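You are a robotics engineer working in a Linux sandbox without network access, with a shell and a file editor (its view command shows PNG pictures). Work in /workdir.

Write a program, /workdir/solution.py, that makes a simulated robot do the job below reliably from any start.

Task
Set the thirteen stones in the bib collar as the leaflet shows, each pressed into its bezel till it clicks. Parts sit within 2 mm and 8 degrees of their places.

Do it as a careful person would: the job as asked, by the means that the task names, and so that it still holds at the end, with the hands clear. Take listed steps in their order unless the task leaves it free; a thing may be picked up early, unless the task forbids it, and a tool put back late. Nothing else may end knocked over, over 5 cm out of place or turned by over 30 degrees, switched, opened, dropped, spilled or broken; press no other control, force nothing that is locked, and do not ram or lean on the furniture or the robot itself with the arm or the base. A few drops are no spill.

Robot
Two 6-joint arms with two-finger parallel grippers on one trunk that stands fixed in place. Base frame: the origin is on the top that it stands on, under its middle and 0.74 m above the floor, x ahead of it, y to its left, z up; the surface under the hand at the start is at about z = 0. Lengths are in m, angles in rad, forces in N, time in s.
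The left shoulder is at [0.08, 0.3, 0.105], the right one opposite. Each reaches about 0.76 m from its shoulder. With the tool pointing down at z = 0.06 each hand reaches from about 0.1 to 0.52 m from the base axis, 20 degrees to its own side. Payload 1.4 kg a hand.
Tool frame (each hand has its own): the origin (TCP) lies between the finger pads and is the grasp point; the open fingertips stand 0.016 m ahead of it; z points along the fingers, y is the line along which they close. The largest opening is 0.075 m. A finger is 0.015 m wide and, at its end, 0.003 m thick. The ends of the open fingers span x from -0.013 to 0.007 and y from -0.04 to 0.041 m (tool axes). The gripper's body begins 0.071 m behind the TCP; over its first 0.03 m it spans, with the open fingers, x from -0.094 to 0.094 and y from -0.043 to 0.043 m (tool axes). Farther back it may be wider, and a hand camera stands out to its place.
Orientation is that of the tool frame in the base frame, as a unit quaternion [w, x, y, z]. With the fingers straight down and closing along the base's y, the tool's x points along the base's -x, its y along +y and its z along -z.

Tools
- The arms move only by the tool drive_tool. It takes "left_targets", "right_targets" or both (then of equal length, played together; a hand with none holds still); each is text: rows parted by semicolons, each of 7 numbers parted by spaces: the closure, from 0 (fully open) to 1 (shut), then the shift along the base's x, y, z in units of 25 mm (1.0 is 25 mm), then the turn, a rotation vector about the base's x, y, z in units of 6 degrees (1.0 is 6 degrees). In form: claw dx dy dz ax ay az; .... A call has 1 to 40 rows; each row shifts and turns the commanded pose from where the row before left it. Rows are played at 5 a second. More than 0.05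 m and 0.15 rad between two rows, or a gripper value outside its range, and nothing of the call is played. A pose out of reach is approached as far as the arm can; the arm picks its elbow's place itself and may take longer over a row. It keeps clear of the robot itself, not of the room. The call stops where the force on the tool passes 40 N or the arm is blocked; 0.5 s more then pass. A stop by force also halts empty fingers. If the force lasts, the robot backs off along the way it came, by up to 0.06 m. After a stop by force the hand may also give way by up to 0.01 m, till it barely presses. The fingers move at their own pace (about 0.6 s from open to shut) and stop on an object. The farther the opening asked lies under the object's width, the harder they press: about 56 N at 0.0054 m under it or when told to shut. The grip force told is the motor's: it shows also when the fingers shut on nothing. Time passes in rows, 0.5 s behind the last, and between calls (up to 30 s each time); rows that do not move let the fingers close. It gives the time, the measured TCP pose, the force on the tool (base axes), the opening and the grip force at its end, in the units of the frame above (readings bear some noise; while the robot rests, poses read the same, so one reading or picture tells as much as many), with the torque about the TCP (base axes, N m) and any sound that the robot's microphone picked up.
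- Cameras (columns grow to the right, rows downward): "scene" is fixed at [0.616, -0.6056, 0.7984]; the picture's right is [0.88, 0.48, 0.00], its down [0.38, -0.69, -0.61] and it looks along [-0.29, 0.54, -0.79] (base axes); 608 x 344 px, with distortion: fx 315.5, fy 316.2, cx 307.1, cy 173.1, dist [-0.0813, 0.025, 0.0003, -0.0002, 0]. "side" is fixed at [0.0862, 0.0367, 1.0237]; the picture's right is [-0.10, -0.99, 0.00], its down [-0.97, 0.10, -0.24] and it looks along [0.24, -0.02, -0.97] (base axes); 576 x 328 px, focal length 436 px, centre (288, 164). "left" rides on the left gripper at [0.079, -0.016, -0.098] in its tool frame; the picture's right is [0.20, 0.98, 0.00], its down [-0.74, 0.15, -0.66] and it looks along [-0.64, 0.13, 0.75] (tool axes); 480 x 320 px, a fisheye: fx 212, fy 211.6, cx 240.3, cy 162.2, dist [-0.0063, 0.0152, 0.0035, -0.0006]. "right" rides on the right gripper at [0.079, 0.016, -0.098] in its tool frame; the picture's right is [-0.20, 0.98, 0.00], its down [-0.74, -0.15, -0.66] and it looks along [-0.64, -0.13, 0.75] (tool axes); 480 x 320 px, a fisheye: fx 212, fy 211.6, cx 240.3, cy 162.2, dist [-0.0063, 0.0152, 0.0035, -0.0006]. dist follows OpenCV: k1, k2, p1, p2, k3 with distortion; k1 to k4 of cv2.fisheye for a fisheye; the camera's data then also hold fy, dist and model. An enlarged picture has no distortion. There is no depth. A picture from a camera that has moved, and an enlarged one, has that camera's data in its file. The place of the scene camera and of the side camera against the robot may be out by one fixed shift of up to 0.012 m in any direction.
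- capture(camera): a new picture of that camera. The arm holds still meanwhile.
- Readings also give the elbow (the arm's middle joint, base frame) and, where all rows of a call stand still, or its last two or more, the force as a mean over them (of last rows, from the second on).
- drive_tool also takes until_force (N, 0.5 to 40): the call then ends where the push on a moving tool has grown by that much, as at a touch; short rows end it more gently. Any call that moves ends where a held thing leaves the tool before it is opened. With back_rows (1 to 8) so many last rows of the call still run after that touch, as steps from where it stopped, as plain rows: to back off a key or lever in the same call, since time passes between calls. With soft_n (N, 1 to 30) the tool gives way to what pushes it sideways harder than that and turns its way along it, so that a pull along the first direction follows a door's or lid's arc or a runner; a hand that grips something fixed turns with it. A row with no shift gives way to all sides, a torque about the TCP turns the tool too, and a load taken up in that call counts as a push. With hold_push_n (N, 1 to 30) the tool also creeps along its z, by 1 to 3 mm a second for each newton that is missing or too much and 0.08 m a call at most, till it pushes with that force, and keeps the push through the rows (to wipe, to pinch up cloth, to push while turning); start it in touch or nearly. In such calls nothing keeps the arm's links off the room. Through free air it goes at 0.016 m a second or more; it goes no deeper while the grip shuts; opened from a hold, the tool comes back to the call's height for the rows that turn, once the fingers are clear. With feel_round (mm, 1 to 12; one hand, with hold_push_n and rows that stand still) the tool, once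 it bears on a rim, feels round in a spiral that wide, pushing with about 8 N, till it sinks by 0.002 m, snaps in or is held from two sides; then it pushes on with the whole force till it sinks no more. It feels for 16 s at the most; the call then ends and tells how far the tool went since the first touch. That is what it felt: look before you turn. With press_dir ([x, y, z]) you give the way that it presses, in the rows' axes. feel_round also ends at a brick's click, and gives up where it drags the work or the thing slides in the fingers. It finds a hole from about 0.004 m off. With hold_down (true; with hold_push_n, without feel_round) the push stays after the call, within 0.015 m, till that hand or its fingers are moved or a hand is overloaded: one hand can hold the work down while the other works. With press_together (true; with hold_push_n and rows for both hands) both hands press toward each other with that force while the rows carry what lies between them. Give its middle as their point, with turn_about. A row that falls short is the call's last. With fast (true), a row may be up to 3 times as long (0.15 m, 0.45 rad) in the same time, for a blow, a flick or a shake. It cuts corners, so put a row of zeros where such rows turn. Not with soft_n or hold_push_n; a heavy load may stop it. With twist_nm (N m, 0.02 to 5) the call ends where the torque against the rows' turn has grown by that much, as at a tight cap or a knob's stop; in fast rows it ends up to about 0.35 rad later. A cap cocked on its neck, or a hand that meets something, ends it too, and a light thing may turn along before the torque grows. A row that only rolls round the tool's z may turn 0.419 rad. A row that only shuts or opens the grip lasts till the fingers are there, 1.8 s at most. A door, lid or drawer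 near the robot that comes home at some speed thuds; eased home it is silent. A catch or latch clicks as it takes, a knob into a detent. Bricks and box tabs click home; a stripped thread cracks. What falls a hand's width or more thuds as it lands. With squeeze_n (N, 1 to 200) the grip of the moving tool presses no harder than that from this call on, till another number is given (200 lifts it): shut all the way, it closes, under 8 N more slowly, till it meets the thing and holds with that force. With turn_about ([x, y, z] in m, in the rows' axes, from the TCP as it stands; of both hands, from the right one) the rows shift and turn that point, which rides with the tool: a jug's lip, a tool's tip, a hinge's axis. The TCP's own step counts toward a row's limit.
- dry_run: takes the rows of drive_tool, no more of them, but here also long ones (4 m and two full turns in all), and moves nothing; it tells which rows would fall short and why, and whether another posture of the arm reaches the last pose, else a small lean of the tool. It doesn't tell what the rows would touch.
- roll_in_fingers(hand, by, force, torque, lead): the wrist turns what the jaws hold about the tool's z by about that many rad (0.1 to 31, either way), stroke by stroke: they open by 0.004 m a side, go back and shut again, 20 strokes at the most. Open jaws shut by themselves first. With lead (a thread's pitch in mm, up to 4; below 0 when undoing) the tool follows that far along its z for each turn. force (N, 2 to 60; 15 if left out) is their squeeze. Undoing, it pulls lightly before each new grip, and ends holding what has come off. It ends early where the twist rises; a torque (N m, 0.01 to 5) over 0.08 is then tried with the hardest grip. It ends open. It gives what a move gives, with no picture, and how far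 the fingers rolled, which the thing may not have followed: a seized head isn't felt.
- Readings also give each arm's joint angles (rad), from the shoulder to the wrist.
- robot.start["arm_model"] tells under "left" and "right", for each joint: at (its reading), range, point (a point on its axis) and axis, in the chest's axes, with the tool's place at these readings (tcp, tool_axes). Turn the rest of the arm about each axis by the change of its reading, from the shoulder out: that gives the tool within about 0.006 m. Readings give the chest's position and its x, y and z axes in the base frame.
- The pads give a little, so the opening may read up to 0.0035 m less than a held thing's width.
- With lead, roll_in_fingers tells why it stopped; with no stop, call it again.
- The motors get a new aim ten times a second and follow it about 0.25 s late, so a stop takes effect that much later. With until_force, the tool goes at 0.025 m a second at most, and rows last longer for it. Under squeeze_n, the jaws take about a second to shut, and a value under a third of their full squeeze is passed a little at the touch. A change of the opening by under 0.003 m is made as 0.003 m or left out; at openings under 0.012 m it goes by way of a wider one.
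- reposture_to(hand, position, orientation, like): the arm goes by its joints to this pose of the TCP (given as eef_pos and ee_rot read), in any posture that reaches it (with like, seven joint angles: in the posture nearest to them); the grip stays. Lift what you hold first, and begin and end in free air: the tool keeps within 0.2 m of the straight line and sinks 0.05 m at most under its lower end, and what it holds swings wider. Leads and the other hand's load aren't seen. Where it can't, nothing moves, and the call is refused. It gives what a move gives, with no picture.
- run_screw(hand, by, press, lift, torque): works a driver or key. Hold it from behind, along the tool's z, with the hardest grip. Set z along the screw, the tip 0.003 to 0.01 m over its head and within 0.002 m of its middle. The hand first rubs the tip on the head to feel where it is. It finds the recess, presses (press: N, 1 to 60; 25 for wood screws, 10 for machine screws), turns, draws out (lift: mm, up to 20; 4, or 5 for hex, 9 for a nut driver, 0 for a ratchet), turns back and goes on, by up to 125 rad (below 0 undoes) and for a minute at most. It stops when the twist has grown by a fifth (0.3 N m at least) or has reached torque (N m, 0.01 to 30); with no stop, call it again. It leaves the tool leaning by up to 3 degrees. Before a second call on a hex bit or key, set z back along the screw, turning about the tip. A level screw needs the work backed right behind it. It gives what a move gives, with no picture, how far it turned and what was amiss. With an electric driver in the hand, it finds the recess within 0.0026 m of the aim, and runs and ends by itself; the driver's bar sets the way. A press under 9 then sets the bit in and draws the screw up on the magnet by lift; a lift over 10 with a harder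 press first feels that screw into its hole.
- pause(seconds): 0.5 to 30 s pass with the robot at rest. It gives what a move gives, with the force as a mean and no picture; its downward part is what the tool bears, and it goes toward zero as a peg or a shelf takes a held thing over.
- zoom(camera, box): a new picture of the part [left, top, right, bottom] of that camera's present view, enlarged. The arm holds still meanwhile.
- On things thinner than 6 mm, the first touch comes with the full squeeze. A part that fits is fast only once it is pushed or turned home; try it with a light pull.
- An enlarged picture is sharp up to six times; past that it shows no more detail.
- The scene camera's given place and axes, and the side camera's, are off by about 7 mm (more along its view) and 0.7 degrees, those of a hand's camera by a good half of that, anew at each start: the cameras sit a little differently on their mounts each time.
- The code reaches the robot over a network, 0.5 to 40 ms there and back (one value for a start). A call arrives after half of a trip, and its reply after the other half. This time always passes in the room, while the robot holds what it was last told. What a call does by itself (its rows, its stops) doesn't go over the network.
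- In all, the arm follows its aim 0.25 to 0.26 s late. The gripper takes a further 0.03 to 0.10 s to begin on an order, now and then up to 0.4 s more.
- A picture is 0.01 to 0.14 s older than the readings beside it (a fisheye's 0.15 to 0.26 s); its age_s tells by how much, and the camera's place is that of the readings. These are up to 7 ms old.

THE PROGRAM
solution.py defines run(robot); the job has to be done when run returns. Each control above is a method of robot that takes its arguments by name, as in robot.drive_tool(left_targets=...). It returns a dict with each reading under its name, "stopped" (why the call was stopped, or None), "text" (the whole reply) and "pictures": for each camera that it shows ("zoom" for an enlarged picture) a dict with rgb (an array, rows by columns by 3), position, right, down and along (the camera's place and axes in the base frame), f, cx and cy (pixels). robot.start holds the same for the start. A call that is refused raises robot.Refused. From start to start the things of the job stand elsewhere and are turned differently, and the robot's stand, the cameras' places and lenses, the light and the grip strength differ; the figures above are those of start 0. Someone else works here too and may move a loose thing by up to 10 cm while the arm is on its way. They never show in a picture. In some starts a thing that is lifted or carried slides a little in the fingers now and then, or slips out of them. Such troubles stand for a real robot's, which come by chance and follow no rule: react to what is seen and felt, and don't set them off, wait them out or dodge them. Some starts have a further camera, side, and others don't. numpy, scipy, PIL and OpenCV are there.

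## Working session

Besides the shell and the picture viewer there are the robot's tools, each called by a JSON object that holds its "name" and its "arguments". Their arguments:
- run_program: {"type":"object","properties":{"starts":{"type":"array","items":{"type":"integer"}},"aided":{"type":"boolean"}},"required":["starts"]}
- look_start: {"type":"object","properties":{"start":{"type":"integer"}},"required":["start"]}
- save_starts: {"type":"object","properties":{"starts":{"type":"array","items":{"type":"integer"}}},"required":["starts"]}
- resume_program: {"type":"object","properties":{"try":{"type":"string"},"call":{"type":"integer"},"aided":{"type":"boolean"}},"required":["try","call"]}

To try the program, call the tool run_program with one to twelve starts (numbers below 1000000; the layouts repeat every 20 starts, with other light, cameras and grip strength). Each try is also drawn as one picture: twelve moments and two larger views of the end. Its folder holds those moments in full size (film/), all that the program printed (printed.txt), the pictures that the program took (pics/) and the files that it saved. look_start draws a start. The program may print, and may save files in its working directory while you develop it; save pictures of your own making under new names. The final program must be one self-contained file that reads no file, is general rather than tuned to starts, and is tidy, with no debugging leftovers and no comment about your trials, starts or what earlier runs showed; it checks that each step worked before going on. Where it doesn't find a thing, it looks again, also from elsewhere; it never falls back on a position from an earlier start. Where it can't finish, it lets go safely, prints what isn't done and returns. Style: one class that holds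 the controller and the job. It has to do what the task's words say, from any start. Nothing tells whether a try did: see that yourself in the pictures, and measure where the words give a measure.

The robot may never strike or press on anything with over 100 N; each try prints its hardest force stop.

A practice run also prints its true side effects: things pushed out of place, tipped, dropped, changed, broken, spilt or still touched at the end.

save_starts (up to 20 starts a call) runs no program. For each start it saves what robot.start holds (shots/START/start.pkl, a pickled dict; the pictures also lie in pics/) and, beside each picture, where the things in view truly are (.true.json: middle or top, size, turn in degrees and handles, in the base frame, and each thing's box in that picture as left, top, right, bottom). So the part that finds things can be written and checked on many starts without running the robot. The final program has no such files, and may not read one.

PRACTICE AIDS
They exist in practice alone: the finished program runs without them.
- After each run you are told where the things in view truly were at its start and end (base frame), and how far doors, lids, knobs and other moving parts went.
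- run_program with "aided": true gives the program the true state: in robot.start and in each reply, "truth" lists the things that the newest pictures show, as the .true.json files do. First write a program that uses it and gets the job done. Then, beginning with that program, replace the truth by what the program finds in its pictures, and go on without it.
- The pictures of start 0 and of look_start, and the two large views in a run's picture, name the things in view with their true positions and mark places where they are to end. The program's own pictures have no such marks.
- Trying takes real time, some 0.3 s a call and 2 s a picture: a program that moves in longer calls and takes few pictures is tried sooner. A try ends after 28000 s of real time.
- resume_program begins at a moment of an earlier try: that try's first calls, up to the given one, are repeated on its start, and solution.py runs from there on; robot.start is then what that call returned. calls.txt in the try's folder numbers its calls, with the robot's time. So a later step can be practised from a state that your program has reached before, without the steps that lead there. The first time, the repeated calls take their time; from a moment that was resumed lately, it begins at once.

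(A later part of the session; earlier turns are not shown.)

```bash
cd /workdir; cat src/60_motion* src/65_look*
```

```text
# ---------------------------------------------------------------- the controller and the job

class Setback(Exception):
    """A step did not work out; the job goes on from a fresh look."""


class StoneSetter:
    def __init__(self, robot):
        self.robot = robot
        self.arms = [new_arm(robot.start, side) for side in ("left", "right")]
        self.collar = self.board = self.tiles = None
        self.loose = []
        self.filled = set()
        self.clicks = 0
        self.collar_lost = False
        self.note(robot.start)

    def call(self, control, **arguments):
        """Use a control of the robot, and keep count of the stones that it hears snap in and pop out."""
        reply = getattr(self.robot, control)(**arguments)
        heard = str(reply.get("heard"))
        self.clicks += heard.count("snap") - heard.count("pop")
        return reply

    def note(self, reply):
        for arm in self.arms:
            arm.reading = nudged(read_pose(reply, arm.side), -arm.bias)
            arm.joints = joints_read(arm, arm.reading, np.array(reply[arm.side + "_joint angles"])[arm.used])
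            arm.width = reply[arm.side + "_width"]

    def tool(self, arm):
        return tool_pose(arm, arm.joints)

    # ------------------------------------------------------------ what is in the way

    def floor(self, points, margin=0.0):
        """The height of table, board, collar or leaflet under the points, each taken as wider by a margin."""
        if self.board is None:
            return np.full(points.shape[:-1], 0.03)
        x, y = np.moveaxis((points - pos_of(self.board)) @ self.board[:3, :2], -1, 0)
        board = MAT_Z * ((np.abs(x) < BOARD[0] + margin) & (np.abs(y) < BOARD[1] + margin))
        leaflet = np.clip((x + margin - LEAFLET_FOOT) * LEAFLET_SLOPE, 0, LEAFLET_TOP)
        behind = leaflet * (np.abs(y) < LEAFLET_REACH) + (x > BACK_WALL)
        x, y = np.moveaxis((points - pos_of(self.collar)) @ self.collar[:3, :2], -1, 0)
        bib = (x < margin - 0.008) & (np.abs(y) < 0.093 + margin) & (0.665 * np.abs(y) - 0.747 * x < 0.135 + margin)
        ring = np.hypot(x, y) - NECK_RADIUS
        collar = BEZEL_Z * ((bib | (ring < 4 * MM + margin)) & (ring > -4 * MM - margin))
        return np.maximum(np.maximum(board, collar), behind)

    def ground(self, points, margin, ignored=None):
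        """The same with the stones."""
        heights = self.floor(points, margin)
        stones = [(s, 4 * MM) for s in self.loose if s is not ignored and s.score > SURE]
        for stone, doubt in stones + [(self.seated(b), 0) for b in BEZELS if b.key in self.filled]:
            x, y, z = pos_of(stone.pose)
            near = (points[..., 0] - x)**2 + (points[..., 1] - y)**2 < (RADII[stone.shape] + doubt + margin)**2
            heights = np.maximum(heights, near * (z + rest_height(stone.shape, stone.pose)))
        return heights

    def seated(self, b):
        return Record(shape=b.shape, pose=self.collar @ pose(pos=np.r_[b.at, SEATED_Z]))

    def seat_of(self, b):
        return pos_of(self.seated(b).pose)

    def clearance(self, tools, points, margin, ignored=None):
        """How far these points of the hand stay above everything at the tool poses."""
        points = placed(tools, points)
        return (points[..., 2] - self.ground(points, margin, ignored)).min(-1)

    def headroom(self, tools):
        return self.clearance(tools, hand_corners(FULL_OPENING), 8 * MM)

    def hidden(self, arm, tools, stone):
        """Where something stands between the hand's camera and the lower part of a stone."""
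        low = pos_of(stone.pose) - 2 * MM * UP
        rays = unit(pos_of(tools @ arm.mount) - low)
        points = low + rays[:, None] * np.arange(0.01, 0.1, 0.004)[:, None]
        return (points[..., 2] < self.ground(points, 0, stone)).any(-1)

    # ------------------------------------------------------------ moving

    def rows(self, arm, path, openings):
        """Rows of drive_tool along a path of joint angles, and the command after each."""
        rows, commands = [], [arm.command]
        for goal, opening in zip(nudged(chain(arm, path)[0], arm.lag[12:]), np.broadcast_to(openings, len(path))):
            step = gap(commands[-1], goal)
            count = int(max(norm(step[:3]) / 0.048, norm(step[3:]) / 0.145)) + 1
            step /= count
            for _ in range(count):
                commands.append(nudged(commands[-1], step[:3], step[3:]))
                numbers = np.r_[1 - opening / FULL_OPENING, step[:3] / 0.025, step[3:] / (6 * DEG)]
                rows.append(" ".join("%.5f" % n for n in numbers))
        return rows, commands[1:]

    def drive(self, arm, path, openings=None):
        """Command a path of joint angles."""
        openings = arm.opening if openings is None else openings
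        rows, commands = self.rows(arm, path, openings)
        start, arm.opening, arm.aim = arm.joints, np.ravel(openings)[-1], path[-1]
        for first in range(0, len(rows), 40):
            reply = self.call("drive_tool", **{arm.side + "_targets": ";".join(rows[first:first + 40])})
            self.note(reply)
            short = re.search(r"as far as the arm can: row (\d+)", reply["text"])
            if reply["stopped"] or short:
                arm.command = arm.reading if reply["stopped"] else commands[first + int(short[1]) - 1]
                done = norm(path - arm.joints, axis=1).argmin()
                arm.in_step, arm.way_back = False, [*path[:done][::-1], start][:5]
                raise Setback(reply["stopped"] or "the %s arm fell short" % arm.side)
        arm.command = commands[-1]
        if arm.held and arm.width < EMPTY_WIDTH:
            raise Setback("the %s stone slipped out" % arm.held.stone.colour)

    def take_up_command(self, arm):
        """Make the command that the robot holds a known one again, in free air."""
        goal = nudged(arm.reading, 0.01 * UP)
        x, y, z, w = Rotation.from_matrix(rot_of(goal)).as_quat()
        reply = self.call("reposture_to", hand=arm.side, position=pos_of(goal).tolist(), orientation=[w, x, y, z])
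        self.note(reply)
        arm.command, arm.in_step = arm.reading if reply["stopped"] else goal, not reply["stopped"]
        if reply["stopped"]:
            raise Setback(reply["stopped"])

    def line(self, arm, joints, goal, pace=12 * MM):
        """Joint angles along an eased straight line to a tool pose."""
        start = tool_pose(arm, joints)
        step = gap(start, goal)
        shares = eased(int(max(norm(step[:3]) / pace, norm(step[3:]) / 0.1)) + 2)[:, None]
        return joints_for(arm, nudged(start, shares * step[:3], shares * step[3:]), np.tile(joints, (len(shares), 1)))[0]

    def route(self, arm, start, goal):
        """Joint angles up and out from one posture, across clear of everything, and down to another."""
        ends = tops = np.array([start, goal])
        tools = tool_pose(arm, ends)
        enough = min(0.025, self.headroom(tools).min() - 3 * MM)
        outward = pos_of(tools)[:, :2] - column(arm)
        height, radius = tools[:, 2, 3].min(), norm(outward, axis=1).min()
        for _ in range(8):
            between = np.linspace(*tops, 24)
            across = tool_pose(arm, between)
            short = norm(pos_of(across[0] - across[-1])) < 0.02
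            tight = radius < 0.22 and norm(start - goal) > 0.3 and crowding(arm, between).max() > 0.2
            if self.headroom(across).min() > (enough if short else 0.025) and not tight:
                break
            height, radius = height + 0.025, radius + 0.035 * tight
            spreads = unit(outward) * (radius - norm(outward, axis=1, keepdims=True)).clip(0)
            tops = joints_for(arm, nudged(tools, np.c_[spreads, (height - tools[:, 2, 3]).clip(0)]), ends)[0]
        corners = [start, *tops, goal]
        legs = []
        for a, b in zip(corners, corners[1:]):
            steps = gap(*np.split(tool_pose(arm, np.linspace(a, b, 9)[np.r_[0:8, 1:9]]), 2))
            count = max(norm(steps[:, :3], axis=1).sum() / 0.033, norm(steps[:, 3:], axis=1).sum() / 0.1)
            if count > 0.02:
                legs.append(a + np.outer(eased(int(count) + 2), b - a))
        return np.vstack(legs + [goal])

    def follow(self, arm, path, opening=None, free=True):
        """Drive a path, leading each joint by its lag so that it comes to rest where the path ends."""
        ways = [np.zeros(6)]
        for step in np.diff(np.vstack([arm.joints, path, path[-1]]), axis=0):
            ways.append(np.clip(ways[-1] + step / (0.12 * DEG), -1, 1))
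        self.drive(arm, np.vstack([path, path[-1]]) + joint_lag(arm, ways[1:]), opening)
        if free and arm.in_step:
            learn_lag(arm, ways[-1])

    def rise(self, arm, height=HOVER):
        self.follow(arm, self.line(arm, arm.joints, nudged(self.tool(arm), height * UP)))

    def lower(self, arm, goal, opening=None, free=True):
        """Come down on a pose from straight above it in one go, since a joint that has stopped starts with a jump."""
        now = self.tool(arm)
        top = max(now[2, 3], goal[2, 3] + RUN_UP)
        path = arm.joints[None]
        for corner in (now, goal):
            above = nudged(corner, (top - corner[2, 3]) * UP)
            if norm(gap(tool_pose(arm, path[-1]), above)) > 0.1 * MM:
                path = np.vstack([path, self.line(arm, path[-1], above)])
        self.follow(arm, np.vstack([path[1:], self.line(arm, path[-1], goal, 7 * MM)]), opening, free)

    def settle(self, arm, goal, tolerance):
        """Come down on a pose again and again, till the miss along the tool's axes is within the tolerance."""
        aim = goal
        for attempt in range(6):
            self.lower(arm, aim)
            miss = pos_of(goal - self.tool(arm))
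            if np.all(np.abs(miss @ rot_of(goal)) < tolerance * (1 + 0.08 * attempt)):
                return
            aim = nudged(aim, 0.4 * miss.clip(-3 * MM, 3 * MM))
        arm.in_step = False
        raise Setback("the %s hand does not come to rest where it should" % arm.side)

    def touch_down(self, arm, expected):
        """Lower the hand till it bears lightly on something; gives how far above the expected pose that is."""
        for depth in (6 * MM, 10 * MM, 14 * MM):
            self.lower(arm, nudged(expected, -depth * UP), free=False)
            height = self.tool(arm)[2, 3] - expected[2, 3]
            if height + depth > 3.8 * MM:
                return height + 0.1 * (height + depth)
        raise Setback("the %s hand found nothing under it" % arm.side)

    def press(self, arm, goal, opening):
        """Come down on a pose and press there, harder and harder, till a stone snaps."""
        clicks = self.clicks
        self.lower(arm, goal, opening, free=False)
        rest, per_newton = arm.aim, -chain(arm, arm.aim)[1][2] / STIFFNESS
        for forces in ((4, 8, 12, 15, 17, 17), (20, 23, 23), (26, 29, 29)):
            ramp = np.clip(rest + np.outer(forces, per_newton), arm.limits[:, 0] + DEG, arm.limits[:, 1] - DEG)
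            self.drive(arm, ramp)
            if self.clicks > clicks:
                break
        self.rise(arm, RUN_UP)

    def let_go(self, arm, opening):
        """Open the fingers where they are, and rise clear."""
        arm.held = None
        self.drive(arm, np.tile(arm.aim if arm.in_step else arm.joints, (3, 1)), min(opening, FULL_OPENING))
        self.rise(arm)

    def travel(self, arm, goal, opening=None):
        self.make_room(arm)
        self.follow(arm, self.route(arm, arm.joints, goal), opening)
        if not arm.in_step:
            self.take_up_command(arm)
            self.follow(arm, self.route(arm, arm.joints, goal))

    def park(self, arm):
        rest = upright_posture(arm, -12 * DEG, 0.21, 0.16)
        if norm(arm.joints - rest) > 0.15:
            self.follow(arm, self.route(arm, arm.joints, rest))

    def make_room(self, arm):
        for other in self.arms:
            if other is not arm:
                self.park(other)

    def passable(self, arm, postures, margin=10 * MM):
        """Ask the robot whether the arm can go through these postures, each a margin clear of the robot itself."""
        self.make_room(arm)
        path = np.vstack([self.route(arm, a, b) for a, b in zip([arm.joints, *postures], postures)])
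        path = path[np.unique(np.linspace(0, len(path) - 1, 28).astype(int))]
        way, stays = (nudged(chain(arm, joints + arm.lag[:6])[0], arm.lag[12:]) for joints in (path, postures))
        around = nudged(stays[:, None], margin * lifted(circle(np.arange(6) * 60 * DEG), 0))
        commands = np.concatenate([arm.command[None], way, *around])
        steps = gap(commands[:-1], commands[1:]) / np.repeat([0.025, 6 * DEG], 3)
        rows = ";".join(" ".join("%.4f" % n for n in (0.5, *step)) for step in steps)
        text = self.call("dry_run", **{arm.side + "_targets": rows})["text"]
        return "would meet" not in text and all(int(row) > len(way) for row in re.findall(r"row (\d+): ", text))

    def cheapest(self, arm, sequences, costs):
        """The number of the cheapest sequence of postures that the robot accepts, or None."""
        costs = np.array(costs, float)
        for _ in range(min(6, np.isfinite(costs).sum())):
            best = costs.argmin()
            if self.passable(arm, sequences[best]):
                return best
            costs += 10 * np.exp(-(norm(sequences[:, -1] - sequences[best, -1], axis=1) / 0.6)**2)
        return None

    def go_to_best(self, arm, postures, costs, opening):
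        best = self.cheapest(arm, postures[:, None], costs + crowding(arm, postures))
        if best is not None:
            self.travel(arm, postures[best], opening)
        return best is not None

    # ------------------------------------------------------------ looking

    def picture(self, arm, target, radius):
        """An enlarged picture of a ball round the target, without the hand, posed by the calibration."""
        camera = self.tool(arm) @ camera_mount(arm)
        middle = project(posed(arm.lens, camera), target)
        half = np.clip(arm.lens.focal[0] * np.arctan(radius / norm(target - pos_of(camera))), 40, 150)
        middle = np.clip(middle, half, arm.lens.rgb.shape[1::-1] - half)
        box = np.r_[middle - half, middle + half].astype(int).tolist()
        view = as_view(self.call("zoom", camera=arm.side, box=box)["pictures"]["zoom"])
        learn_bias(arm, view.pose)
        arm.joints = joints_read(arm, arm.reading, arm.joints)
        return posed(view, self.tool(arm) @ camera_mount(arm))

    def look(self, arm, target, radius):
        view = self.picture(arm, target, radius)
        return without(view, [placed(self.tool(arm), solid) for solid in finger_cover(arm.width)])

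    def vantages(self, arm, target, spots, tilts, room):
        """Postures and tool poses that have the target at one of these spots in the tool frame."""
        outward = target - arm.points[0]
        yaw, tilt = combinations(np.arctan2(outward[1], outward[0]) + DEG * np.arange(-180, 180, 15), DEG * np.array(tilts))
        rots = tool_rot(yaw, tilt)
        tools = np.vstack([pose(rots, target - rots @ spot) for spot in np.array(spots)])
        joints, reached = joints_for(arm, tools)
        usable = reached & (self.headroom(tools) > room) & (crowding(arm, joints) < 0.45)
        return joints[usable], tools[usable]

    # ------------------------------------------------------------ calibrating

    def find_fingertips(self, arm):
        """Learn where the camera sits from its own open fingertips, against changing backgrounds."""
        views = []
        for attempt in range(10):
            bearing, radius = 0.17 * (3 * attempt % 7 - 1), 0.17 + 0.03 * (attempt % 3)
            self.travel(arm, upright_posture(arm, bearing, radius, 0.16), FULL_OPENING)
            tips = placed(self.tool(arm), TIP_Z * UP[None])[0]
            views.append(posed(self.picture(arm, tips, 0.058), arm.told_mount))
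            mount = fit_fingertips(views, arm.width) if len(views) >= 3 else None
            if mount is not None:
                arm.mount = mount
                return
        raise Setback("the %s camera does not see its fingertips" % arm.side)

    def find_collar(self):
        """Look for the collar with the fixed cameras, then with the hands from several places."""
        self.stand_clear()
        views = (as_view(self.call("capture", camera=name)["pictures"][name])
                 for name in ("scene", "side") if name in self.robot.start["pictures"])
        best = (0.0, None)
        for view in itertools.chain(views, self.overviews()):
            best = max(best, search_collar(view), key=lambda found: found[0])
            if best[0] > 0.6:
                break
        if best[0] < 0.4:
            raise Setback("the collar is nowhere to be seen")
        self.collar = best[1]

    def overviews(self):
        for bearing, arm in itertools.product((45 * DEG, 15 * DEG, 70 * DEG), self.arms):
            self.travel(arm, upright_posture(arm, bearing, 0.22, 0.22), FULL_OPENING)
            view = as_view(self.call("capture", camera=arm.side)["pictures"][arm.side])
            yield posed(view, self.tool(arm) @ camera_mount(arm))

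    def camera_over_collar(self, view, slack, rough):
        """The camera's pose in the collar's frame, or None if the bezels don't show well."""
        view = posed(view, inv(self.collar) @ view.pose)
        begun = rough_collar_fit(view, slack) if rough else view
        camera, share = fine_collar_fit(begun, view.pose, slack, self.filled)
        return camera if share > 0.55 else None

    def calibrate_arm(self, arm):
        """Sight the collar from postures as unlike each other as can be."""
        middle = placed(self.collar, BIB_MIDDLE[None])[0]
        spots = (0.04, 0, 0.085), (0.03, 0, 0.13), (0.0, 0, 0.1)
        postures = self.vantages(arm, middle, spots, range(-20, 31, 10), 0.045)[0]
        tried = [joints for joints, _ in arm.sightings]
        while len(arm.sightings) < 7 and len(tried) < 14 and len(postures):
            if arm.sightings:
                costs = -norm((postures[:, None] - tried) * [2, 2, 2, 1, 1, 0.7], axis=2).min(1)
            else:
                costs = np.abs(postures[:, 5]) + 3 * tool_pose(arm, postures)[:, 2, 2]
                costs += sum(2.0 * (norm(postures - old, axis=1) < 0.5) for old in tried)
            if not self.go_to_best(arm, postures, costs, 0.0):
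                break
            tried.append(arm.joints)
            camera = self.camera_over_collar(self.look(arm, middle, 0.085), np.repeat([0.03, 0.07], 3), True)
            if camera is not None:
                arm.sightings.append((arm.joints, self.collar @ camera))
                misses = calibrate(arm)
                if misses.max() > 4 and len(misses) > 3:
                    del arm.sightings[misses.argmax()]
                    calibrate(arm)
        if len(arm.sightings) < 3:
            raise Setback("the %s arm could not be calibrated on the collar" % arm.side)

    def prepare(self):
        for arm in self.arms:
            if not arm.sightings:
                self.find_fingertips(arm)
        self.find_collar()
        self.board = self.collar @ BOARD_UNDER_COLLAR
        for arm in self.arms:
            self.calibrate_arm(arm)
```

```bash
cd /workdir; cat src/70_find* src/75_plan*
```

```text
    # ------------------------------------------------------------ finding the stones

    def add_stone(self, colour, place, score):
        """Enter a sighting, as a new stone or as one that is known already."""
        known = [s for s in self.loose if s.colour == colour and norm((pos_of(s.pose) - place)[:2]) < 0.02]
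        stone = known[0] if known else Record(shape=SHAPES[colour], colour=colour, score=0.0, doubt=0.0)
        if score > stone.score:
            stone.pose, stone.score = pose(pos=place), score
        if not known:
            self.loose.append(stone)
        return stone

    def forget(self, stone):
        self.loose = [s for s in self.loose if s is not stone]

    def on_robot(self, place):
        """Whether a place lies on the robot's own mast or on the base plate of an arm."""
        offsets = np.array([place[:2] - column(arm) for arm in self.arms])
        return norm(place[:2]) < 0.075 or np.any((offsets[:, 0] < 0.045) & (np.abs(offsets[:, 1]) < 0.125))

    def scan(self, arm, middle, radius):
        """Take stock of the loose stones round a place."""
        view = self.look(arm, middle, radius + 0.02)
        for colour, place, score in spot_stones(view, middle, radius):
            floor, ray = self.floor(place), place - pos_of(view.pose)
            place = place + ray * (floor + STONE_HEIGHT / 2 - place[2]) / ray[2]
            under = {b.key for b in BEZELS if norm(np.cross(unit(ray), self.seat_of(b) - place)) < 0.011}
            like_metal = colour in ("white", "yellow") and self.floor(place, 0.012) == BEZEL_Z
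            if floor > BEZEL_Z or under & self.filled or self.on_robot(place) or (score < 0.95 and not like_metal):
                continue
            if like_metal:
                score = 0.5 * score if under else min(score, SURE)
            if arm.held is None or colour != arm.held.stone.colour:
                self.add_stone(colour, place, score)

    def tiles_round(self, near):
        """Places to look at: round a place, over the board, beside it, and all again with a shift."""
        x, y = combinations([-0.37, -0.22, -0.07, 0.08, 0.2], np.arange(-3, 4) * 0.16)
        outer = (np.abs(x + 0.07) > 0.2) | (np.abs(y) > 0.4)
        for shift in itertools.cycle([0.0, 0.06, -0.05]):
            places = np.vstack([near, placed(self.board, lifted(np.c_[x, y], MAT_Z))]) + shift * LEVEL
            order = np.argsort(norm(places - near, axis=1) + np.r_[0, outer])
            yield from places[order][self.floor(places[order]) <= BEZEL_Z]

    def search(self, count, colours):
        """Look at the next few places, for as long as a stone of these colours is missing."""
        for _ in range(count):
            if self.all_found(colours):
                return
            place = next(self.tiles)
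            for arm in sorted(self.arms, key=lambda arm: strain(arm, place)):
                postures, tools = self.vantages(arm, place, [(0, 0, 0.19), (-0.06, 0, 0.17)], range(-20, 41, 10), 0.03)
                slants = tilt_of(pose(turn_about("x", np.pi)) @ tools @ arm.mount)
                costs = np.abs(slants - 0.5) + 0.3 * np.abs(postures[:, 5]) - 5 * tools[:, 2, 3].clip(0, 0.17)
                if self.go_to_best(arm, postures, costs, FULL_OPENING):
                    self.scan(arm, place, 0.1)
                    break

    def sure_stones(self, colour):
        return [s for s in self.loose if s.colour == colour and s.score - s.doubt > SURE]

    def all_found(self, colours):
        """Whether a stone is known for each empty bezel of these colours."""
        wanted = [b.colour for b in BEZELS if b.key not in self.filled]
        return all(len(self.sure_stones(colour)) >= wanted.count(colour) for colour in colours)

    def survey(self):
        """Look over the board from one end till all the stones are found."""
        self.loose, self.tiles = [], self.tiles_round(placed(self.board, np.array([[-0.07, 0.32, MAT_Z]]))[0])
        next(self.tiles)
        self.search(15, COLOURS)

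    def view_stone(self, arm, stone, slant, rays):
        """Go to see a stone at about a slant from the vertical, and not along the earlier rays."""
        place = pos_of(stone.pose)
        postures, tools = self.vantages(arm, place, [(0, 0, 0.05), (-0.045, 0, 0.06)], range(-21, 50, 7), 0.01)
        ways = unit(pos_of(tools @ arm.mount) - place)
        costs = (np.abs(np.arccos(ways[:, 2]) - slant) + self.hidden(arm, tools, stone) + 0.1 * np.abs(postures[:, 5])
                 + 3 * norm(pos_of(tools) - place, axis=1) + 0.1 * bool(rays) * norm(postures - arm.joints, axis=1))
        for ray in rays:
            costs += 2 * (0.6 - np.arccos(np.clip(ways @ ray, -1, 1))).clip(0)
        return self.go_to_best(arm, postures, costs, FULL_OPENING)

    def close_look(self, arm, stone):
        return close_up(self.look(arm, pos_of(stone.pose), 0.028), pos_of(stone.pose), stone.colour)

    def measure(self, arm, stone):
        """Fit a stone's shape to views from several sides; tells whether it fits."""
        place, closes = pos_of(stone.pose), [self.close_look(arm, stone)]
        floors = {float(self.floor(place, margin)) for margin in (-9 * MM, 9 * MM)}
        may_lean = self.floor(place, 0.02) != self.floor(place, -0.02) or BEZEL_Z in floors
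        if BEZEL_Z in floors:
            floors = floors - {BEZEL_Z} | {BIB_Z + MM, SEATED_Z}
        for slant in (60 * DEG, 45 * DEG):
            if self.view_stone(arm, stone, slant, [-close.pose[:3, 2] for close in closes]):
                closes.append(self.close_look(arm, stone))
            fits = [(*fit_stone(closes, stone.shape, place, floor, may_lean), floor) for floor in floors]
            worth, found, floor = max(fits, key=lambda fit: fit[0])
            if worth > 0.68 and tilt_of(found) < 3 * DEG:
                break
        if worth < 0.6:
            return False
        above = rest_height(stone.shape, found)
        stone.floor = floor if floor <= MAT_Z else max(found[2, 3] - above, BIB_Z)
        stone.pose = pose(rot_of(found), np.r_[found[:2, 3], stone.floor + above])
        return True

    def inspect(self, stone, b):
        """Go and see how a stone lies; gives the arm that saw it."""
        place, seat = pos_of(stone.pose), self.seat_of(b)
        arms = sorted(self.arms, key=lambda arm: strain(arm, place) + 0.5 * strain(arm, seat))
        arm = next((arm for arm in arms if self.view_stone(arm, stone, 25 * DEG, [])), None)
        stone.doubt += 0.4
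        if arm is None:
            raise Setback("no hand can get a view of the %s stone" % stone.colour)
        was_sure, stone.score = stone.score > SURE, 0.0
        self.scan(arm, place, 0.06)
        if not stone.score:
            self.forget(stone)
            if was_sure:
                self.tiles = self.tiles_round(place)
            raise Setback("the %s stone is not where it was" % stone.colour)
        if not self.measure(arm, stone):
            raise Setback("what looked like a %s stone has not its shape" % stone.colour)
        stone.score, stone.doubt = 2.0, min(stone.doubt - 0.3, 0.7)
        self.loose = [s for s in self.loose if s is stone or norm(pos_of(s.pose - stone.pose)[:2]) > 0.013]
        return arm

    # ------------------------------------------------------------ planning

    def reach(self, arm, tools):
        """Postures above and at the tool poses, and how awkward they are; infinite if out of reach."""
        joints, reached = joints_for(arm, np.stack([nudged(tools, HOVER * UP), tools], 1))
        spare = np.minimum(joints - arm.limits[:, 0], arm.limits[:, 1] - joints).min((1, 2))
        costs = 0.06 * joints[:, 1, 5]**2 + 0.5 * (1 - spare / (14 * DEG)).clip(0)
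        costs += np.interp(joints[:, 1, 2], [LEAST_ELBOW, 55 * DEG], [1.2, 0])
        for posture in arm.shunned:
            costs += 2.5 * np.exp(-(norm(joints[:, 1] - posture, axis=1) / 0.3)**2)
        return joints, np.where(reached.all(1), costs + crowding(arm, joints[:, 1]), np.inf)

    def grasps(self, stone, seating):
        """Ways to take a stone: high on its wall to set it, or deep to move and turn it."""
        tilts, asides = combinations(SEATING_TILTS if seating else TILTS, [-2.5 * MM, 0, 2.5 * MM])
        found = []
        for pinch in pinches(stone.shape, stone.pose):
            rots = tool_rot(pinch.yaw, tilts)
            spots = lifted(np.c_[0.5 * MM + asides, 0 * asides], TIP_Z - 3 * MM)
            tools = pose(rots, pinch.middle - (rots @ spots[..., None])[..., 0])
            hand = hand_underside(pinch.width, PLAY + MM)
            room, most = (self.clearance(tools, hand, margin, stone) for margin in (2.5 * MM, -4 * MM))
            level = (most - room < 0.5 * MM) & (stone.floor <= MAT_Z)
            rises = (1.2 * MM - room).clip(0)
            if seating:
                rises = stone.floor + SEATING_GRIP - placed(tools, hand)[..., 2].min(-1)
            tools = nudged(tools, np.outer(rises, UP))
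            bites = bite(tools, pinch) / MM
            costs = (pinch.flaw + 0.6 * (3.2 - bites).clip(0) + 30 * np.abs(asides) + 0.3 * ~level
                     + np.abs(tilts) * (4.0 if seating else 0.5) + (tilts > 35 * DEG) * 0.5)
            usable = (bites > 2.2) & level & (room + rises > MM) & (pinch.flaw < 0.4) if seating else bites > 1.3
            found += [Record(tool=tools[i], width=pinch.width, room=room[i] + rises[i], level=level[i],
                             seating=seating, cost=costs[i]) for i in np.nonzero(usable)[0]]
        tools = np.array([grasp.tool for grasp in found]).reshape(-1, 4, 4)
        for arm in self.arms if found else []:
            postures, costs = self.reach(arm, tools)
            costs += 0.7 * self.hidden(arm, tools, stone)
            for i in np.nonzero(np.isfinite(costs))[0]:
                yield Record(**{**vars(found[i]), "cost": found[i].cost + costs[i]}, arm=arm, stone=stone,
                             postures=postures[i], hold=inv(tools[i]) @ stone.pose)

    def seatings(self, grasp, b):
        """Postures, costs and spins for bringing a held stone into its bezel."""
        spins = pose(turn_about("z", np.arange(SYMMETRY[b.shape]) * 2 * np.pi / SYMMETRY[b.shape]))
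        tools = self.seated(b).pose @ spins @ inv(grasp.hold)
        postures, costs = self.reach(grasp.arm, tools)
        room = self.clearance(tools, hand_underside(grasp.width, 3 * MM), 1 * MM, grasp.stone)
        return postures, np.where(room > -1.5 * MM, costs, np.inf), spins

    def free_spots(self, stone):
        """Places on the bare mat, clear of other stones, the nearest to the collar first."""
        spots = placed(self.board, lifted(np.transpose(combinations(np.arange(-0.115, 0.12, 0.045),
                                                                    np.arange(-0.28, 0.29, 0.035))), MAT_Z))
        spots = spots[(self.ground(spots, 0.026, stone) == MAT_Z) & (self.floor(spots, -0.028) == MAT_Z)]
        return spots[np.argsort(norm(spots - self.collar[:3] @ [-0.15, 0, 0, 1], axis=1))[:24]]

    def releases(self, grasp, b):
        """Postures, costs and tool poses for setting a held stone down nearer to being set."""
        arm, shape, seat = grasp.arm, grasp.stone.shape, self.seated(b).pose
        spots, (tilts, left) = self.free_spots(grasp.stone), release_tilts(grasp.hold)
        spot, yaw, choice = combinations(np.arange(len(spots)), np.arange(12) * 30 * DEG, np.arange(len(tilts)))
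        spots, rots = spots[spot], tool_rot(yaw, tilts[choice]) @ rot_of(grasp.hold)
        heights = rest_height(shape, rots)
        tools = pose(rots, spots + np.outer(heights, UP)) @ inv(grasp.hold)
        period = 2 * np.pi / SYMMETRY[shape]
        askew = np.abs((yaw_of(rots) - yaw_of(seat) + period / 2) % period - period / 2)
        onward = np.min([strain(other, spots) + strain(other, pos_of(seat)) for other in self.arms], axis=0)
        lying = tilt_of(rots) > 50 * DEG
        postures, costs = self.reach(arm, tools)
        costs += 1.3 + left[choice] + 500 * (heights - 6 * MM) + np.where(lying, 3 * strain(arm, spots), onward + askew / 2)
        best = np.argsort(costs)[:60]
        postures, costs, tools = postures[best], costs[best], tools[best]
        drops = -self.clearance(tools, hand_underside(grasp.width, PLAY), 4 * MM, grasp.stone).clip(None, 0)
        return postures, np.where(drops < 4.5 * MM, costs + 300 * drops, np.inf), nudged(tools, np.outer(drops, UP))

    def ranked_grasps(self, stone, b, arm):
        """Grasps, roughly in the order of the work that remains with them; the given arm goes first among equals."""
        options = list(self.grasps(stone, False))
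        if stone.colour == b.colour and tilt_of(stone.pose) < 3 * DEG:
            options += self.grasps(stone, True)
        for grasp in options:
            grasp.cost += 0.25 * (grasp.arm is not arm)
            grasp.least = grasp.cost + (0 if grasp.seating else 1.3 + release_tilts(grasp.hold)[1][0])
        weighed, content = [], 0.1
        for number, grasp in enumerate(sorted(options, key=lambda grasp: grasp.least)):
            while weighed and weighed[0][0] < grasp.least + content:
                yield heapq.heappop(weighed)[2]
            onward = (self.seatings if grasp.seating else self.releases)(grasp, b)[1].min(initial=np.inf)
            if onward < np.inf:
                heapq.heappush(weighed, (grasp.cost + onward, number, grasp))
                content += 0.02 * (not grasp.seating)
        yield from (grasp for _, _, grasp in sorted(weighed))

    def best_grasp(self, stone, b, arm):
        """The best grasp that keeps the robot well clear of itself, or failing that the clearest."""
        margins, found, tried = [2 * MM, 4 * MM, 6 * MM, 8 * MM], None, []
        for grasp in itertools.islice(self.ranked_grasps(stone, b, arm), 700):
            if any(norm(grasp.postures[1] - posture) < 0.03 for posture in tried):
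                continue
            tried.append(grasp.postures[1])
            if self.passable(grasp.arm, grasp.postures):
                return grasp
            while margins and self.passable(grasp.arm, grasp.postures, margins[0]):
                found, margins = grasp, margins[1:]
        if found is None:
            for neighbour in self.loose:
                if SURE < neighbour.score < 1.5 and norm(pos_of(neighbour.pose - stone.pose)) < 0.08:
                    neighbour.score = SURE
            stone.doubt += 0.4
            raise Setback("no hand can take the %s stone" % stone.colour)
        return found
```

```bash
cd /workdir; cat src/80_job* src/90_run*; cat dev/log.py dev/inj.py dev/build.py
```

```text
    # ------------------------------------------------------------ handling a stone

    def track(self, arm, stone, height_slack, reach):
        """Bring a lying stone's pose up to date from where the hand is now."""
        lean = 0.002 if abs(stone.pose[2, 2]) > 0.999 else 0.03
        slack = np.diag([4 * MM, 4 * MM, height_slack, lean, lean, 0.06])
        found, support = track_stone(self.close_look(arm, stone), stone.shape, stone.pose, slack, reach)
        if support < 0.45:
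            raise Setback("the %s stone is not where it was" % stone.colour)
        stone.pose = found

    def pick(self, grasp):
        arm, stone, opening = grasp.arm, grasp.stone, grasp.width + 2 * PLAY
        height = stone.pose[2, 3]
        self.travel(arm, grasp.postures[0], opening)
        self.track(arm, stone, 1.5 * MM, 12 * MM)
        arm.shunned.append(grasp.postures[1])
        if grasp.level:
            stone.pose[2, 3] = height
            raised = self.touch_down(arm, nudged(stone.pose @ inv(grasp.hold), -grasp.room * UP))
            if raised > 6 * MM:
                raise Setback("the %s fingers came down on something" % arm.side)
            stone.pose[2, 3] += raised
        else:
            self.lower(arm, nudged(stone.pose @ inv(grasp.hold), 5 * MM * UP))
        self.track(arm, stone, 0.15 * MM if grasp.level else 1.5 * MM, 6 * MM)
        self.settle(arm, stone.pose @ inv(grasp.hold), MM * np.array([1.5, 2.2, 1.1]))
        offset = pos_of(inv(self.tool(arm)) @ stone.pose - grasp.hold)
        self.drive(arm, np.tile(arm.aim, (5, 1)), np.linspace(opening, 0, 6)[1:])
        if not -4.5 * MM < arm.width - grasp.width < 2 * MM:
            raise Setback("the %s fingers did not get the %s stone" % (arm.side, stone.colour))
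        arm.shunned.pop()
        grasp.hold, arm.held = nudged(grasp.hold, offset * [1, 0, 1]), grasp
        self.forget(stone)
        self.rise(arm)

    def choose_stone(self, b):
        """A stone that lies in the bezel's way, or else the likeliest one of its colour."""
        self.search(5, [b.colour])
        in_way = [s for s in self.loose if s.score - s.doubt > SURE and self.floor(pos_of(s.pose), 4 * MM) == BEZEL_Z
                  and (s.colour == b.colour or norm(pos_of(s.pose) - self.seat_of(b)) < 0.04)]
        likely = [s for s in self.loose if s.colour == b.colour and s.score - s.doubt > 0.3]
        stones = in_way or self.sure_stones(b.colour) or likely
        if not stones:
            raise Setback("no %s stone is in sight" % b.colour)
        return max(stones, key=lambda s: min(s.score, 1.55) - s.doubt + 0.05 * pos_of(inv(self.collar) @ s.pose)[1])

    def fetch(self, b):
        """Take the stone to be moved next for a bezel; gives the arm that holds it."""
        stone = self.choose_stone(b)
        grasp = self.best_grasp(stone, b, self.inspect(stone, b))
        self.pick(grasp)
        return grasp.arm

    def check_hold(self, arm):
        """See how the stone sits in the fingers now."""
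        grasp, tool = arm.held, self.tool(arm)
        stone = grasp.stone
        stone.pose = tool @ grasp.hold
        spin = 0.1 if stone.shape in ("oval", "drop") else 0.005
        slack = np.kron(np.eye(2), rot_of(tool)) @ np.diag([2 * MM, 0.15 * MM, 0.5 * MM, 0.005, 0.01, spin])
        found, support = track_stone(self.close_look(arm, stone), stone.shape, stone.pose, slack, 3 * MM)
        if support > 0.4:
            grasp.hold = inv(self.tool(arm)) @ found

    def sight_collar(self, arm):
        """Where the collar lies as this arm has it now; None if too little of it shows."""
        target = 0.5 * (placed(self.collar, BIB_MIDDLE[None])[0] + pos_of(self.tool(arm)) * LEVEL + BEZEL_Z * UP)
        view = self.look(arm, target, 0.075)
        if arm.held:
            view = without(view, [placed(self.tool(arm) @ arm.held.hold, 1.15 * BODIES[arm.held.stone.shape])])
        for rough, slack in ((False, (4 * MM, 0.02)), (True, (0.03, 0.07))):
            camera = self.camera_over_collar(view, np.repeat(slack, 3), rough)
            if camera is not None:
                seen = view.pose @ inv(camera)
                flat = turn_about("z", yaw_of(seen))
                self.collar = pose(flat, (placed(seen, BIB_MIDDLE[None])[0] - flat @ BIB_MIDDLE) * LEVEL)
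                return seen
        return None

    def locate_collar(self, arm):
        """Sight the collar, from higher up if need be."""
        for _ in range(3):
            seen = self.sight_collar(arm)
            if seen is not None:
                return seen
            self.rise(arm)
        self.collar_lost = True
        raise Setback("the bezels do not show as expected")

    def insert(self, arm, b, spin):
        """Lower the held stone lightly into its bezel by sight; gives where the collar lies."""
        in_collar, correction = pose(pos=np.r_[b.at, UNCLICKED_Z]) @ spin, np.zeros(3)
        self.check_hold(arm)
        seen = self.locate_collar(arm)
        goal = seen @ in_collar @ inv(arm.held.hold)
        if norm(pos_of(goal - self.tool(arm))[:2]) > 8 * MM:
            self.lower(arm, nudged(goal, HOVER * UP))
            seen = self.locate_collar(arm)
        for dodge in MM * np.array([0, 0, 1.5, -1.5, 0]):
            goal = seen @ in_collar @ inv(arm.held.hold)
            self.lower(arm, nudged(goal, correction + dodge * goal[:3, 0] * LEVEL - 3 * MM * UP), free=False)
            closer = self.sight_collar(arm)
            seen = seen if closer is None else closer
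            miss = pos_of(seen @ in_collar @ inv(arm.held.hold) - self.tool(arm))
            if -miss[2] + 0.4 * norm(miss[:2]) < 2.2 * MM:
                break
            if -miss[2] > 6 * MM:
                arm.held.seating = False
                self.add_stone(b.colour, self.seat_of(b), 2.0)
                raise Setback("something is in the way at the %s bezel" % b.colour)
            correction += 0.4 * (miss + dodge * goal[:3, 0]) * LEVEL
            self.check_hold(arm)
        return seen

    def press_home(self, arm, b, collar):
        """Press on the stone in a bezel with the fingertips, a little apart so that they straddle its top."""
        top = placed(collar, np.r_[b.at, UNCLICKED_Z + STONE_HEIGHT / 2][None])[0]
        rot = rot_of(self.tool(arm))
        self.press(arm, pose(rot, top - rot @ [0.5 * MM, 0, TIP_Z]), 4.5 * MM)

    def seat(self, arm, b, spin):
        collar = self.insert(arm, b, spin)
        self.add_stone(b.colour, self.seat_of(b), 2.0)
        self.let_go(arm, arm.held.width + 5 * MM)
        for attempt in range(2):
            if not self.clicked(b):
                self.press_home(arm, b, self.locate_collar(arm) if attempt else collar)

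    def clicked(self, b):
        """Whether one stone more has snapped than are entered as set; if so it is this bezel's."""
        if self.clicks > len(self.filled):
            self.filled.add(b.key)
            self.loose = [s for s in self.loose if norm((pos_of(s.pose) - self.seat_of(b))[:2]) > 0.012]
        return b.key in self.filled

    def put_down(self, arm, goal):
        grasp = arm.held
        self.scan(arm, pos_of(goal @ grasp.hold), 0.04)
        if self.ground(pos_of(goal @ grasp.hold), 0.012) > MAT_Z:
            raise Setback("another stone lies on the chosen spot")
        if self.touch_down(arm, goal) > 6 * MM:
            arm.shunned.append(arm.joints)
            raise Setback("something lies on the chosen spot")
        self.add_stone(grasp.stone.colour, pos_of(self.tool(arm) @ grasp.hold), 2.0)
        self.let_go(arm, grasp.width + 2 * PLAY)

    def deliver(self, arm, b):
        """Set the held stone if this grip allows it, or else put it down in a better way."""
        for seating in ((True, False) if arm.held.seating else (False,)):
            postures, costs, ends = (self.seatings if seating else self.releases)(arm.held, b)
            best = self.cheapest(arm, postures, costs)
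            if best is not None:
                self.travel(arm, postures[best, 0])
                return self.seat(arm, b, ends[best]) if seating else self.put_down(arm, ends[best])
        self.put_down(arm, nudged(self.tool(arm), -HOVER * UP))

    # ------------------------------------------------------------ the job

    def recover(self):
        """After a setback: account for a stone that fell, and get the hands up and under control."""
        for arm in self.arms:
            if arm.held and arm.width < EMPTY_WIDTH:
                under = pos_of(self.tool(arm) @ arm.held.hold) * LEVEL + (MAT_Z + STONE_HEIGHT / 2) * UP
                self.add_stone(arm.held.stone.colour, under, 1.6)
                arm.held = None
            way_back, arm.way_back = arm.way_back, []
            if way_back:
                self.drive(arm, np.array(way_back))
            if self.headroom(self.tool(arm)) < 10 * MM:
                if arm.held or arm.width < EMPTY_WIDTH:
                    self.rise(arm)
                else:
                    self.let_go(arm, arm.width + 6 * MM * (arm.opening == 0))
            if not arm.in_step:
                self.take_up_command(arm)
        if self.collar_lost:
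            self.collar_lost = False
            self.find_collar()

    def persist(self, step, tries):
        """Do a step, beginning it anew after each setback; tells whether it went through."""
        for _ in range(tries):
            try:
                self.recover()
                step()
                return True
            except (Setback, self.robot.Refused, ValueError, cv2.error) as setback:
                print("trying again:", setback)
        return False

    def holder(self):
        return next((arm for arm in self.arms if arm.held), None)

    def fill(self, b):
        """Bring a stone to a bezel, in as many grips as it takes, taking stock anew if that drags on."""
        for arm in self.arms:
            arm.shunned = []
        for attempt in range(1, 33):
            self.persist(lambda: self.clicked(b) or self.deliver(self.holder() or self.fetch(b), b), 1)
            if self.clicked(b):
                return
            if attempt % 11 == 0:
                self.persist(lambda: self.lay_aside(b), 3)
                self.persist(self.survey, 2)
        self.persist(lambda: self.lay_aside(b), 3)

    def lay_aside(self, b):
        arm = self.holder()
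        if arm:
            arm.held.seating = False
            self.deliver(arm, b)

    def stand_clear(self):
        for arm in self.arms:
            self.park(arm)

    def run(self):
        if self.persist(self.prepare, 4):
            self.persist(self.survey, 3)
            for step in LEAFLET_STEPS:
                for b in step:
                    self.fill(b)
                if any(b.key not in self.filled for b in step):
                    break
        self.persist(self.stand_clear, 4)
        missing = ["%s %s" % (b.colour, b.shape) for b in BEZELS if b.key not in self.filled]
        print("not set: " + ", ".join(missing) if missing else "all thirteen stones clicked home")


def run(robot):
    StoneSetter(robot).run()


import pickle, time, sys, traceback, builtins
np.set_printoptions(precision=1, suppress=True, linewidth=200)
def true_collar(T):
    t = [t for t in T if t['name'] == 'bib collar'][0]; A = turn_about('z', (t['yaw'] + 90) * DEG)
    return pose(A, np.array(t['centre']) * [1, 1, 0] + A @ [.0486, 0, 0])
NOW = [0, 0]; COUNT = []
def ev(*a):
    with open('events.txt', 'a') as f: builtins.print('%d %.0f' % tuple(NOW), *a, file=f)
def print(*a, **k):
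    ev('PRINT', *a); COUNT.append(1); len(COUNT) < 4 and builtins.print('%d' % NOW[0], *[str(x)[:60] for x in a])
class Spy:
    def __init__(s, robot): s.r = robot; s.start = robot.start; s.Refused = robot.Refused; s.last = robot.start; s.n = {}
    def __getattr__(s, k):
        f = getattr(s.r, k)
        def g(**kw):
            s.last = f(**kw); s.n[k] = s.n.get(k, 0) + 1; NOW[1] = s.last.get('clock', NOW[1]); NOW[0] += 1
            if s.last.get('heard'): ev('heard', k, s.last['heard'], s.last.get('left_force'), s.last.get('right_force'))
            if k != 'dry_run' and (s.last.get('stopped') or ' short' in s.last['text']):
                ev('   !', k, s.last.get('stopped'), [str(v)[-200:][:160] if k != 'dry_run' else str(v).split(': ')[1][:45] for kk, v in s.last.items() if 'short' in kk or 'reach' in kk])
            return s.last
        return g
U = np.array([1e3] * 3 + [57.3] * 3)
class Logged(StoneSetter):
    def __init__(s, robot): s.tag = ''; s.truth = None; super().__init__(Spy(robot))
    def picture(s, arm, target, radius):
        v = super().picture(arm, target, radius); s.truth = s.robot.last.get('truth')
        f = sys._getframe(1); names = []
        while f and len(names) < 8: names.append(f.f_code.co_name); f = f.f_back
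        e = dict(h=arm.side, tag=s.tag, by=names, view=Record(**{**vars(v), 'rgb': cv2.imencode('.jpg', v.rgb.astype(np.uint8)[..., ::-1], [1, 97, cv2.IMWRITE_JPEG_SAMPLING_FACTOR, cv2.IMWRITE_JPEG_SAMPLING_FACTOR_444])[1]}), tool=s.tool(arm), joints=arm.joints, width=arm.width,
                 truth=s.truth, target=target, collar=s.collar, board=s.board, filled=set(s.filled), clock=NOW[1], call=NOW[0], stone=getattr(s, 'cur', None),
                 hold=arm.held and arm.held.hold, held=arm.held and arm.held.stone.colour)
        with open('log.pkl', 'ab') as fh: pickle.dump(e, fh)
        return v
    def save(s):
        with open('state.pkl', 'ab') as fh: pickle.dump((NOW[0], {k: v for k, v in vars(s).items() if k not in ('robot', 'tiles')}), fh)
    def near(s, colour, P):
        S = [t for t in s.truth or [] if t['name'].startswith(colour + ' ') and 'stone' in t['name']]
        return min(S, key=lambda t: norm(np.array(t['centre']) - P)) if S else None
    def rel(s, colour, T):
        t = s.near(colour, pos_of(T))
        if not t: return ''
        sh = SHAPES[colour]; per = 360 / SYMMETRY[sh]; mid = placed(T, np.array([[.00355 * (sh == 'drop'), 0, 0]]))[0]
        return 'err %s yaw %.0f truetilt %s' % ((mid - t['centre']) * 1e3, 0 if sh == 'round' else (np.degrees(yaw_of(T)) - t['yaw'] - 90 + per / 2) % per - per / 2, t['tilt'])
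    def close_look(s, arm, stone):
        s.cur = Record(colour=stone.colour, shape=stone.shape, pose=stone.pose.copy()); return super().close_look(arm, stone)
    def fill(s, b):
        s.b = b; s.tag = '%s %s' % (b.key, b.colour); ev('=====', s.tag); s.save(); super().fill(b)
    def survey(s):
        ev('calibrated', [(len(a.sightings), round(calibrate(a).max(), 1)) for a in s.arms]); super().survey(); ev('survey', [(x.colour[:2], round(float(x.score), 1)) for x in s.loose if x.score > 1.1], len(s.loose))
    def inspect(s, stone, b):
        LAST.clear()
        try: arm = super().inspect(stone, b)
        finally: ev(' inspect', pos_of(stone.pose) * 1e3, 'tilt %.0f' % np.degrees(tilt_of(stone.pose)), 'worth', LAST, s.rel(stone.colour, stone.pose))
        return arm
    def pick(s, g):
        ev(' pick', g.arm.side, 'seating' if g.seating else 'deep', 'tilt %.0f' % np.degrees(np.arcsin(-g.tool[2, 0])), 'w %.1f' % (g.width * 1e3), 'level', g.level, 'cost %.2f' % g.cost, np.degrees(g.postures[1]).round()); LAST.clear(); h = g.hold.copy()
        try: super().pick(g)
        finally: ev('  picked', 'w %.1f' % (g.arm.width * 1e3), 'sup', LAST, 'off', pos_of(g.hold - h) * 1e3)
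    def passable(s, arm, postures, margin=10 * MM):
        r = super().passable(arm, postures, margin)
        if r and margin < 9 * MM: ev('   margin', margin, arm.side, np.degrees(postures[-1]).round())
        return r
    def settle(s, arm, goal, *a):
        n = NOW[0]
        try: super().settle(arm, goal, *a)
        finally: ev('   settle', NOW[0] - n, gap(s.tool(arm), goal) * U)
    def follow(s, arm, path, opening=None, free=True):
        q = arm.joints.copy(); super().follow(arm, path, opening, free)
        with open('moves.pkl', 'ab') as fh: pickle.dump(dict(h=arm.side, by=sys._getframe(1).f_code.co_name, by2=sys._getframe(2).f_code.co_name, q0=q, path=path, q=arm.joints, aim=arm.aim, free=free, obs=gap(arm.reading, arm.command), J=chain(arm, arm.joints)[1], lag=arm.lag, call=NOW[0]), fh)
    def touch_down(s, arm, expected):
        n = NOW[0]; r = super().touch_down(arm, expected); ev('   touch', NOW[0] - n, '%.1f' % (r * 1e3), gap(expected, s.tool(arm)) * U, s.robot.last[arm.side + '_force']); return r
    def check_hold(s, arm):
        h = arm.held.hold; LAST.clear(); super().check_hold(arm); ev('  hold', gap(h, arm.held.hold) * U, LAST, 'w %.1f' % (arm.width * 1e3))
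    def sight_collar(s, arm):
        LAST.clear(); old = s.collar
        C = super().sight_collar(arm)
        if C is None: ev('  collar failed', LAST); return C
        x = ''
        if arm.held and s.truth and any(t['name'] == 'bib collar' for t in s.truth): x = s.rel(arm.held.stone.colour, true_collar(s.truth) @ inv(C) @ s.tool(arm) @ arm.held.hold)
        if arm.held and getattr(s, 'b', None) is not None: x = 'miss %s ' % (1e3 * (pos_of(inv(C) @ s.tool(arm) @ arm.held.hold) - np.r_[s.b.at, UNCLICKED_Z])) + x
        ev('  collar', LAST, gap(old @ pose(pos=BIB_MIDDLE), C @ pose(pos=BIB_MIDDLE)) * U, x); return C
    def press(s, arm, goal, o):
        n = NOW[0]; c = s.clicks
        try: super().press(arm, goal, o)
        finally: ev('  press', s.clicks > c, NOW[0] - n)
    def rise(s, arm, *a):
        if sys._getframe(1).f_code.co_name == 'press': ev('   pressed at', (pos_of(inv(s.collar) @ s.tool(arm) @ pose(pos=[.0005, 0, TIP_Z])) - np.r_[s.b.at, .027]) * 1e3, s.robot.last[arm.side + '_force'])
        super().rise(arm, *a)
    def put_down(s, arm, goal):
        ev(' put', arm.side, pos_of(goal) * 1e3, 'tool %.0f stone %.0f' % (np.degrees(np.arcsin(-goal[2, 0])), np.degrees(tilt_of(goal @ arm.held.hold)))); super().put_down(arm, goal)
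LAST = []
def spy(name, k):
    f = globals()[name]
    def g(*a, **kw):
        r = f(*a, **kw); LAST.append(round(float(r[k]), 2)); return r
    globals()[name] = g
spy('fit_stone', 0); spy('track_stone', 1); spy('fine_collar_fit', 1)
def run(robot):
    j = Logged(robot); t0 = time.time()
    try: j.run()
    except Exception: traceback.print_exc(file=sys.stdout); ev(traceback.format_exc())
    builtins.print('set', len(j.filled), 'clock %.0f real %.0f' % (NOW[1], time.time() - t0), 'prints', len(COUNT))

class Faulty(Logged):
    def __init__(s, robot):
        super().__init__(robot); s.rng = np.random.default_rng(int(np.asarray(robot.start['pictures']['scene']['rgb']).sum())); s.plan = None; s.drops = 0
        s.shift_at = s.rng.integers(0, 20)
    def fill(s, b):
        if len(s.filled) == s.shift_at:
            d = s.rng.uniform(.03, .09) * circle(s.rng.uniform(0, 7)); s.collar = nudged(s.collar, np.r_[d, 0], s.rng.uniform(-.2, .2) * UP); ev('FAULT collar', d * 1e3)
        super().fill(b)
    def deliver(s, arm, b):
        s.plan = s.rng.choice(['way', 'hover', 'beside', 'beside']) if s.rng.random() < .3 and s.drops < 5 and arm.held.seating else None
        try: return super().deliver(arm, b)
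        finally: s.plan = None
    def travel(s, arm, goal, opening=None):
        if not (s.plan and arm.held): return super().travel(arm, goal, opening)
        plan, s.plan = s.plan, None; s.drops += 1; s.make_room(arm)
        at = goal
        if plan == 'beside': at = joints_for(arm, nudged(tool_pose(arm, goal), np.r_[s.rng.uniform(.005, .025) * circle(s.rng.uniform(0, 7)), 0]), goal)[0]
        if plan == 'way':
            r = s.route(arm, arm.joints, goal); at = r[int(len(r) * s.rng.uniform(.4, .9))]
        s.follow(arm, s.route(arm, arm.joints, at))
        ev('FAULT drop', plan, arm.held.stone.colour, pos_of(inv(s.collar) @ s.tool(arm) @ arm.held.hold) * 1e3)
        held, arm.held = arm.held, None
        s.drive(arm, np.tile(arm.aim, (4, 1)), held.width + .004); s.drive(arm, np.tile(arm.aim, (5, 1)), 0.0); arm.held = held
        super().travel(arm, goal, opening)
Logged = Faulty
import glob,sys
parts=sorted(glob.glob('/workdir/src/[1-8]*.py'))
tail=sys.argv[1:] or ['/workdir/src/90_run.py']
open('/workdir/solution.py','w').write(''.join(open(f).read() for f in parts+tail))
compile(open('/workdir/solution.py').read(),'solution.py','exec')
```

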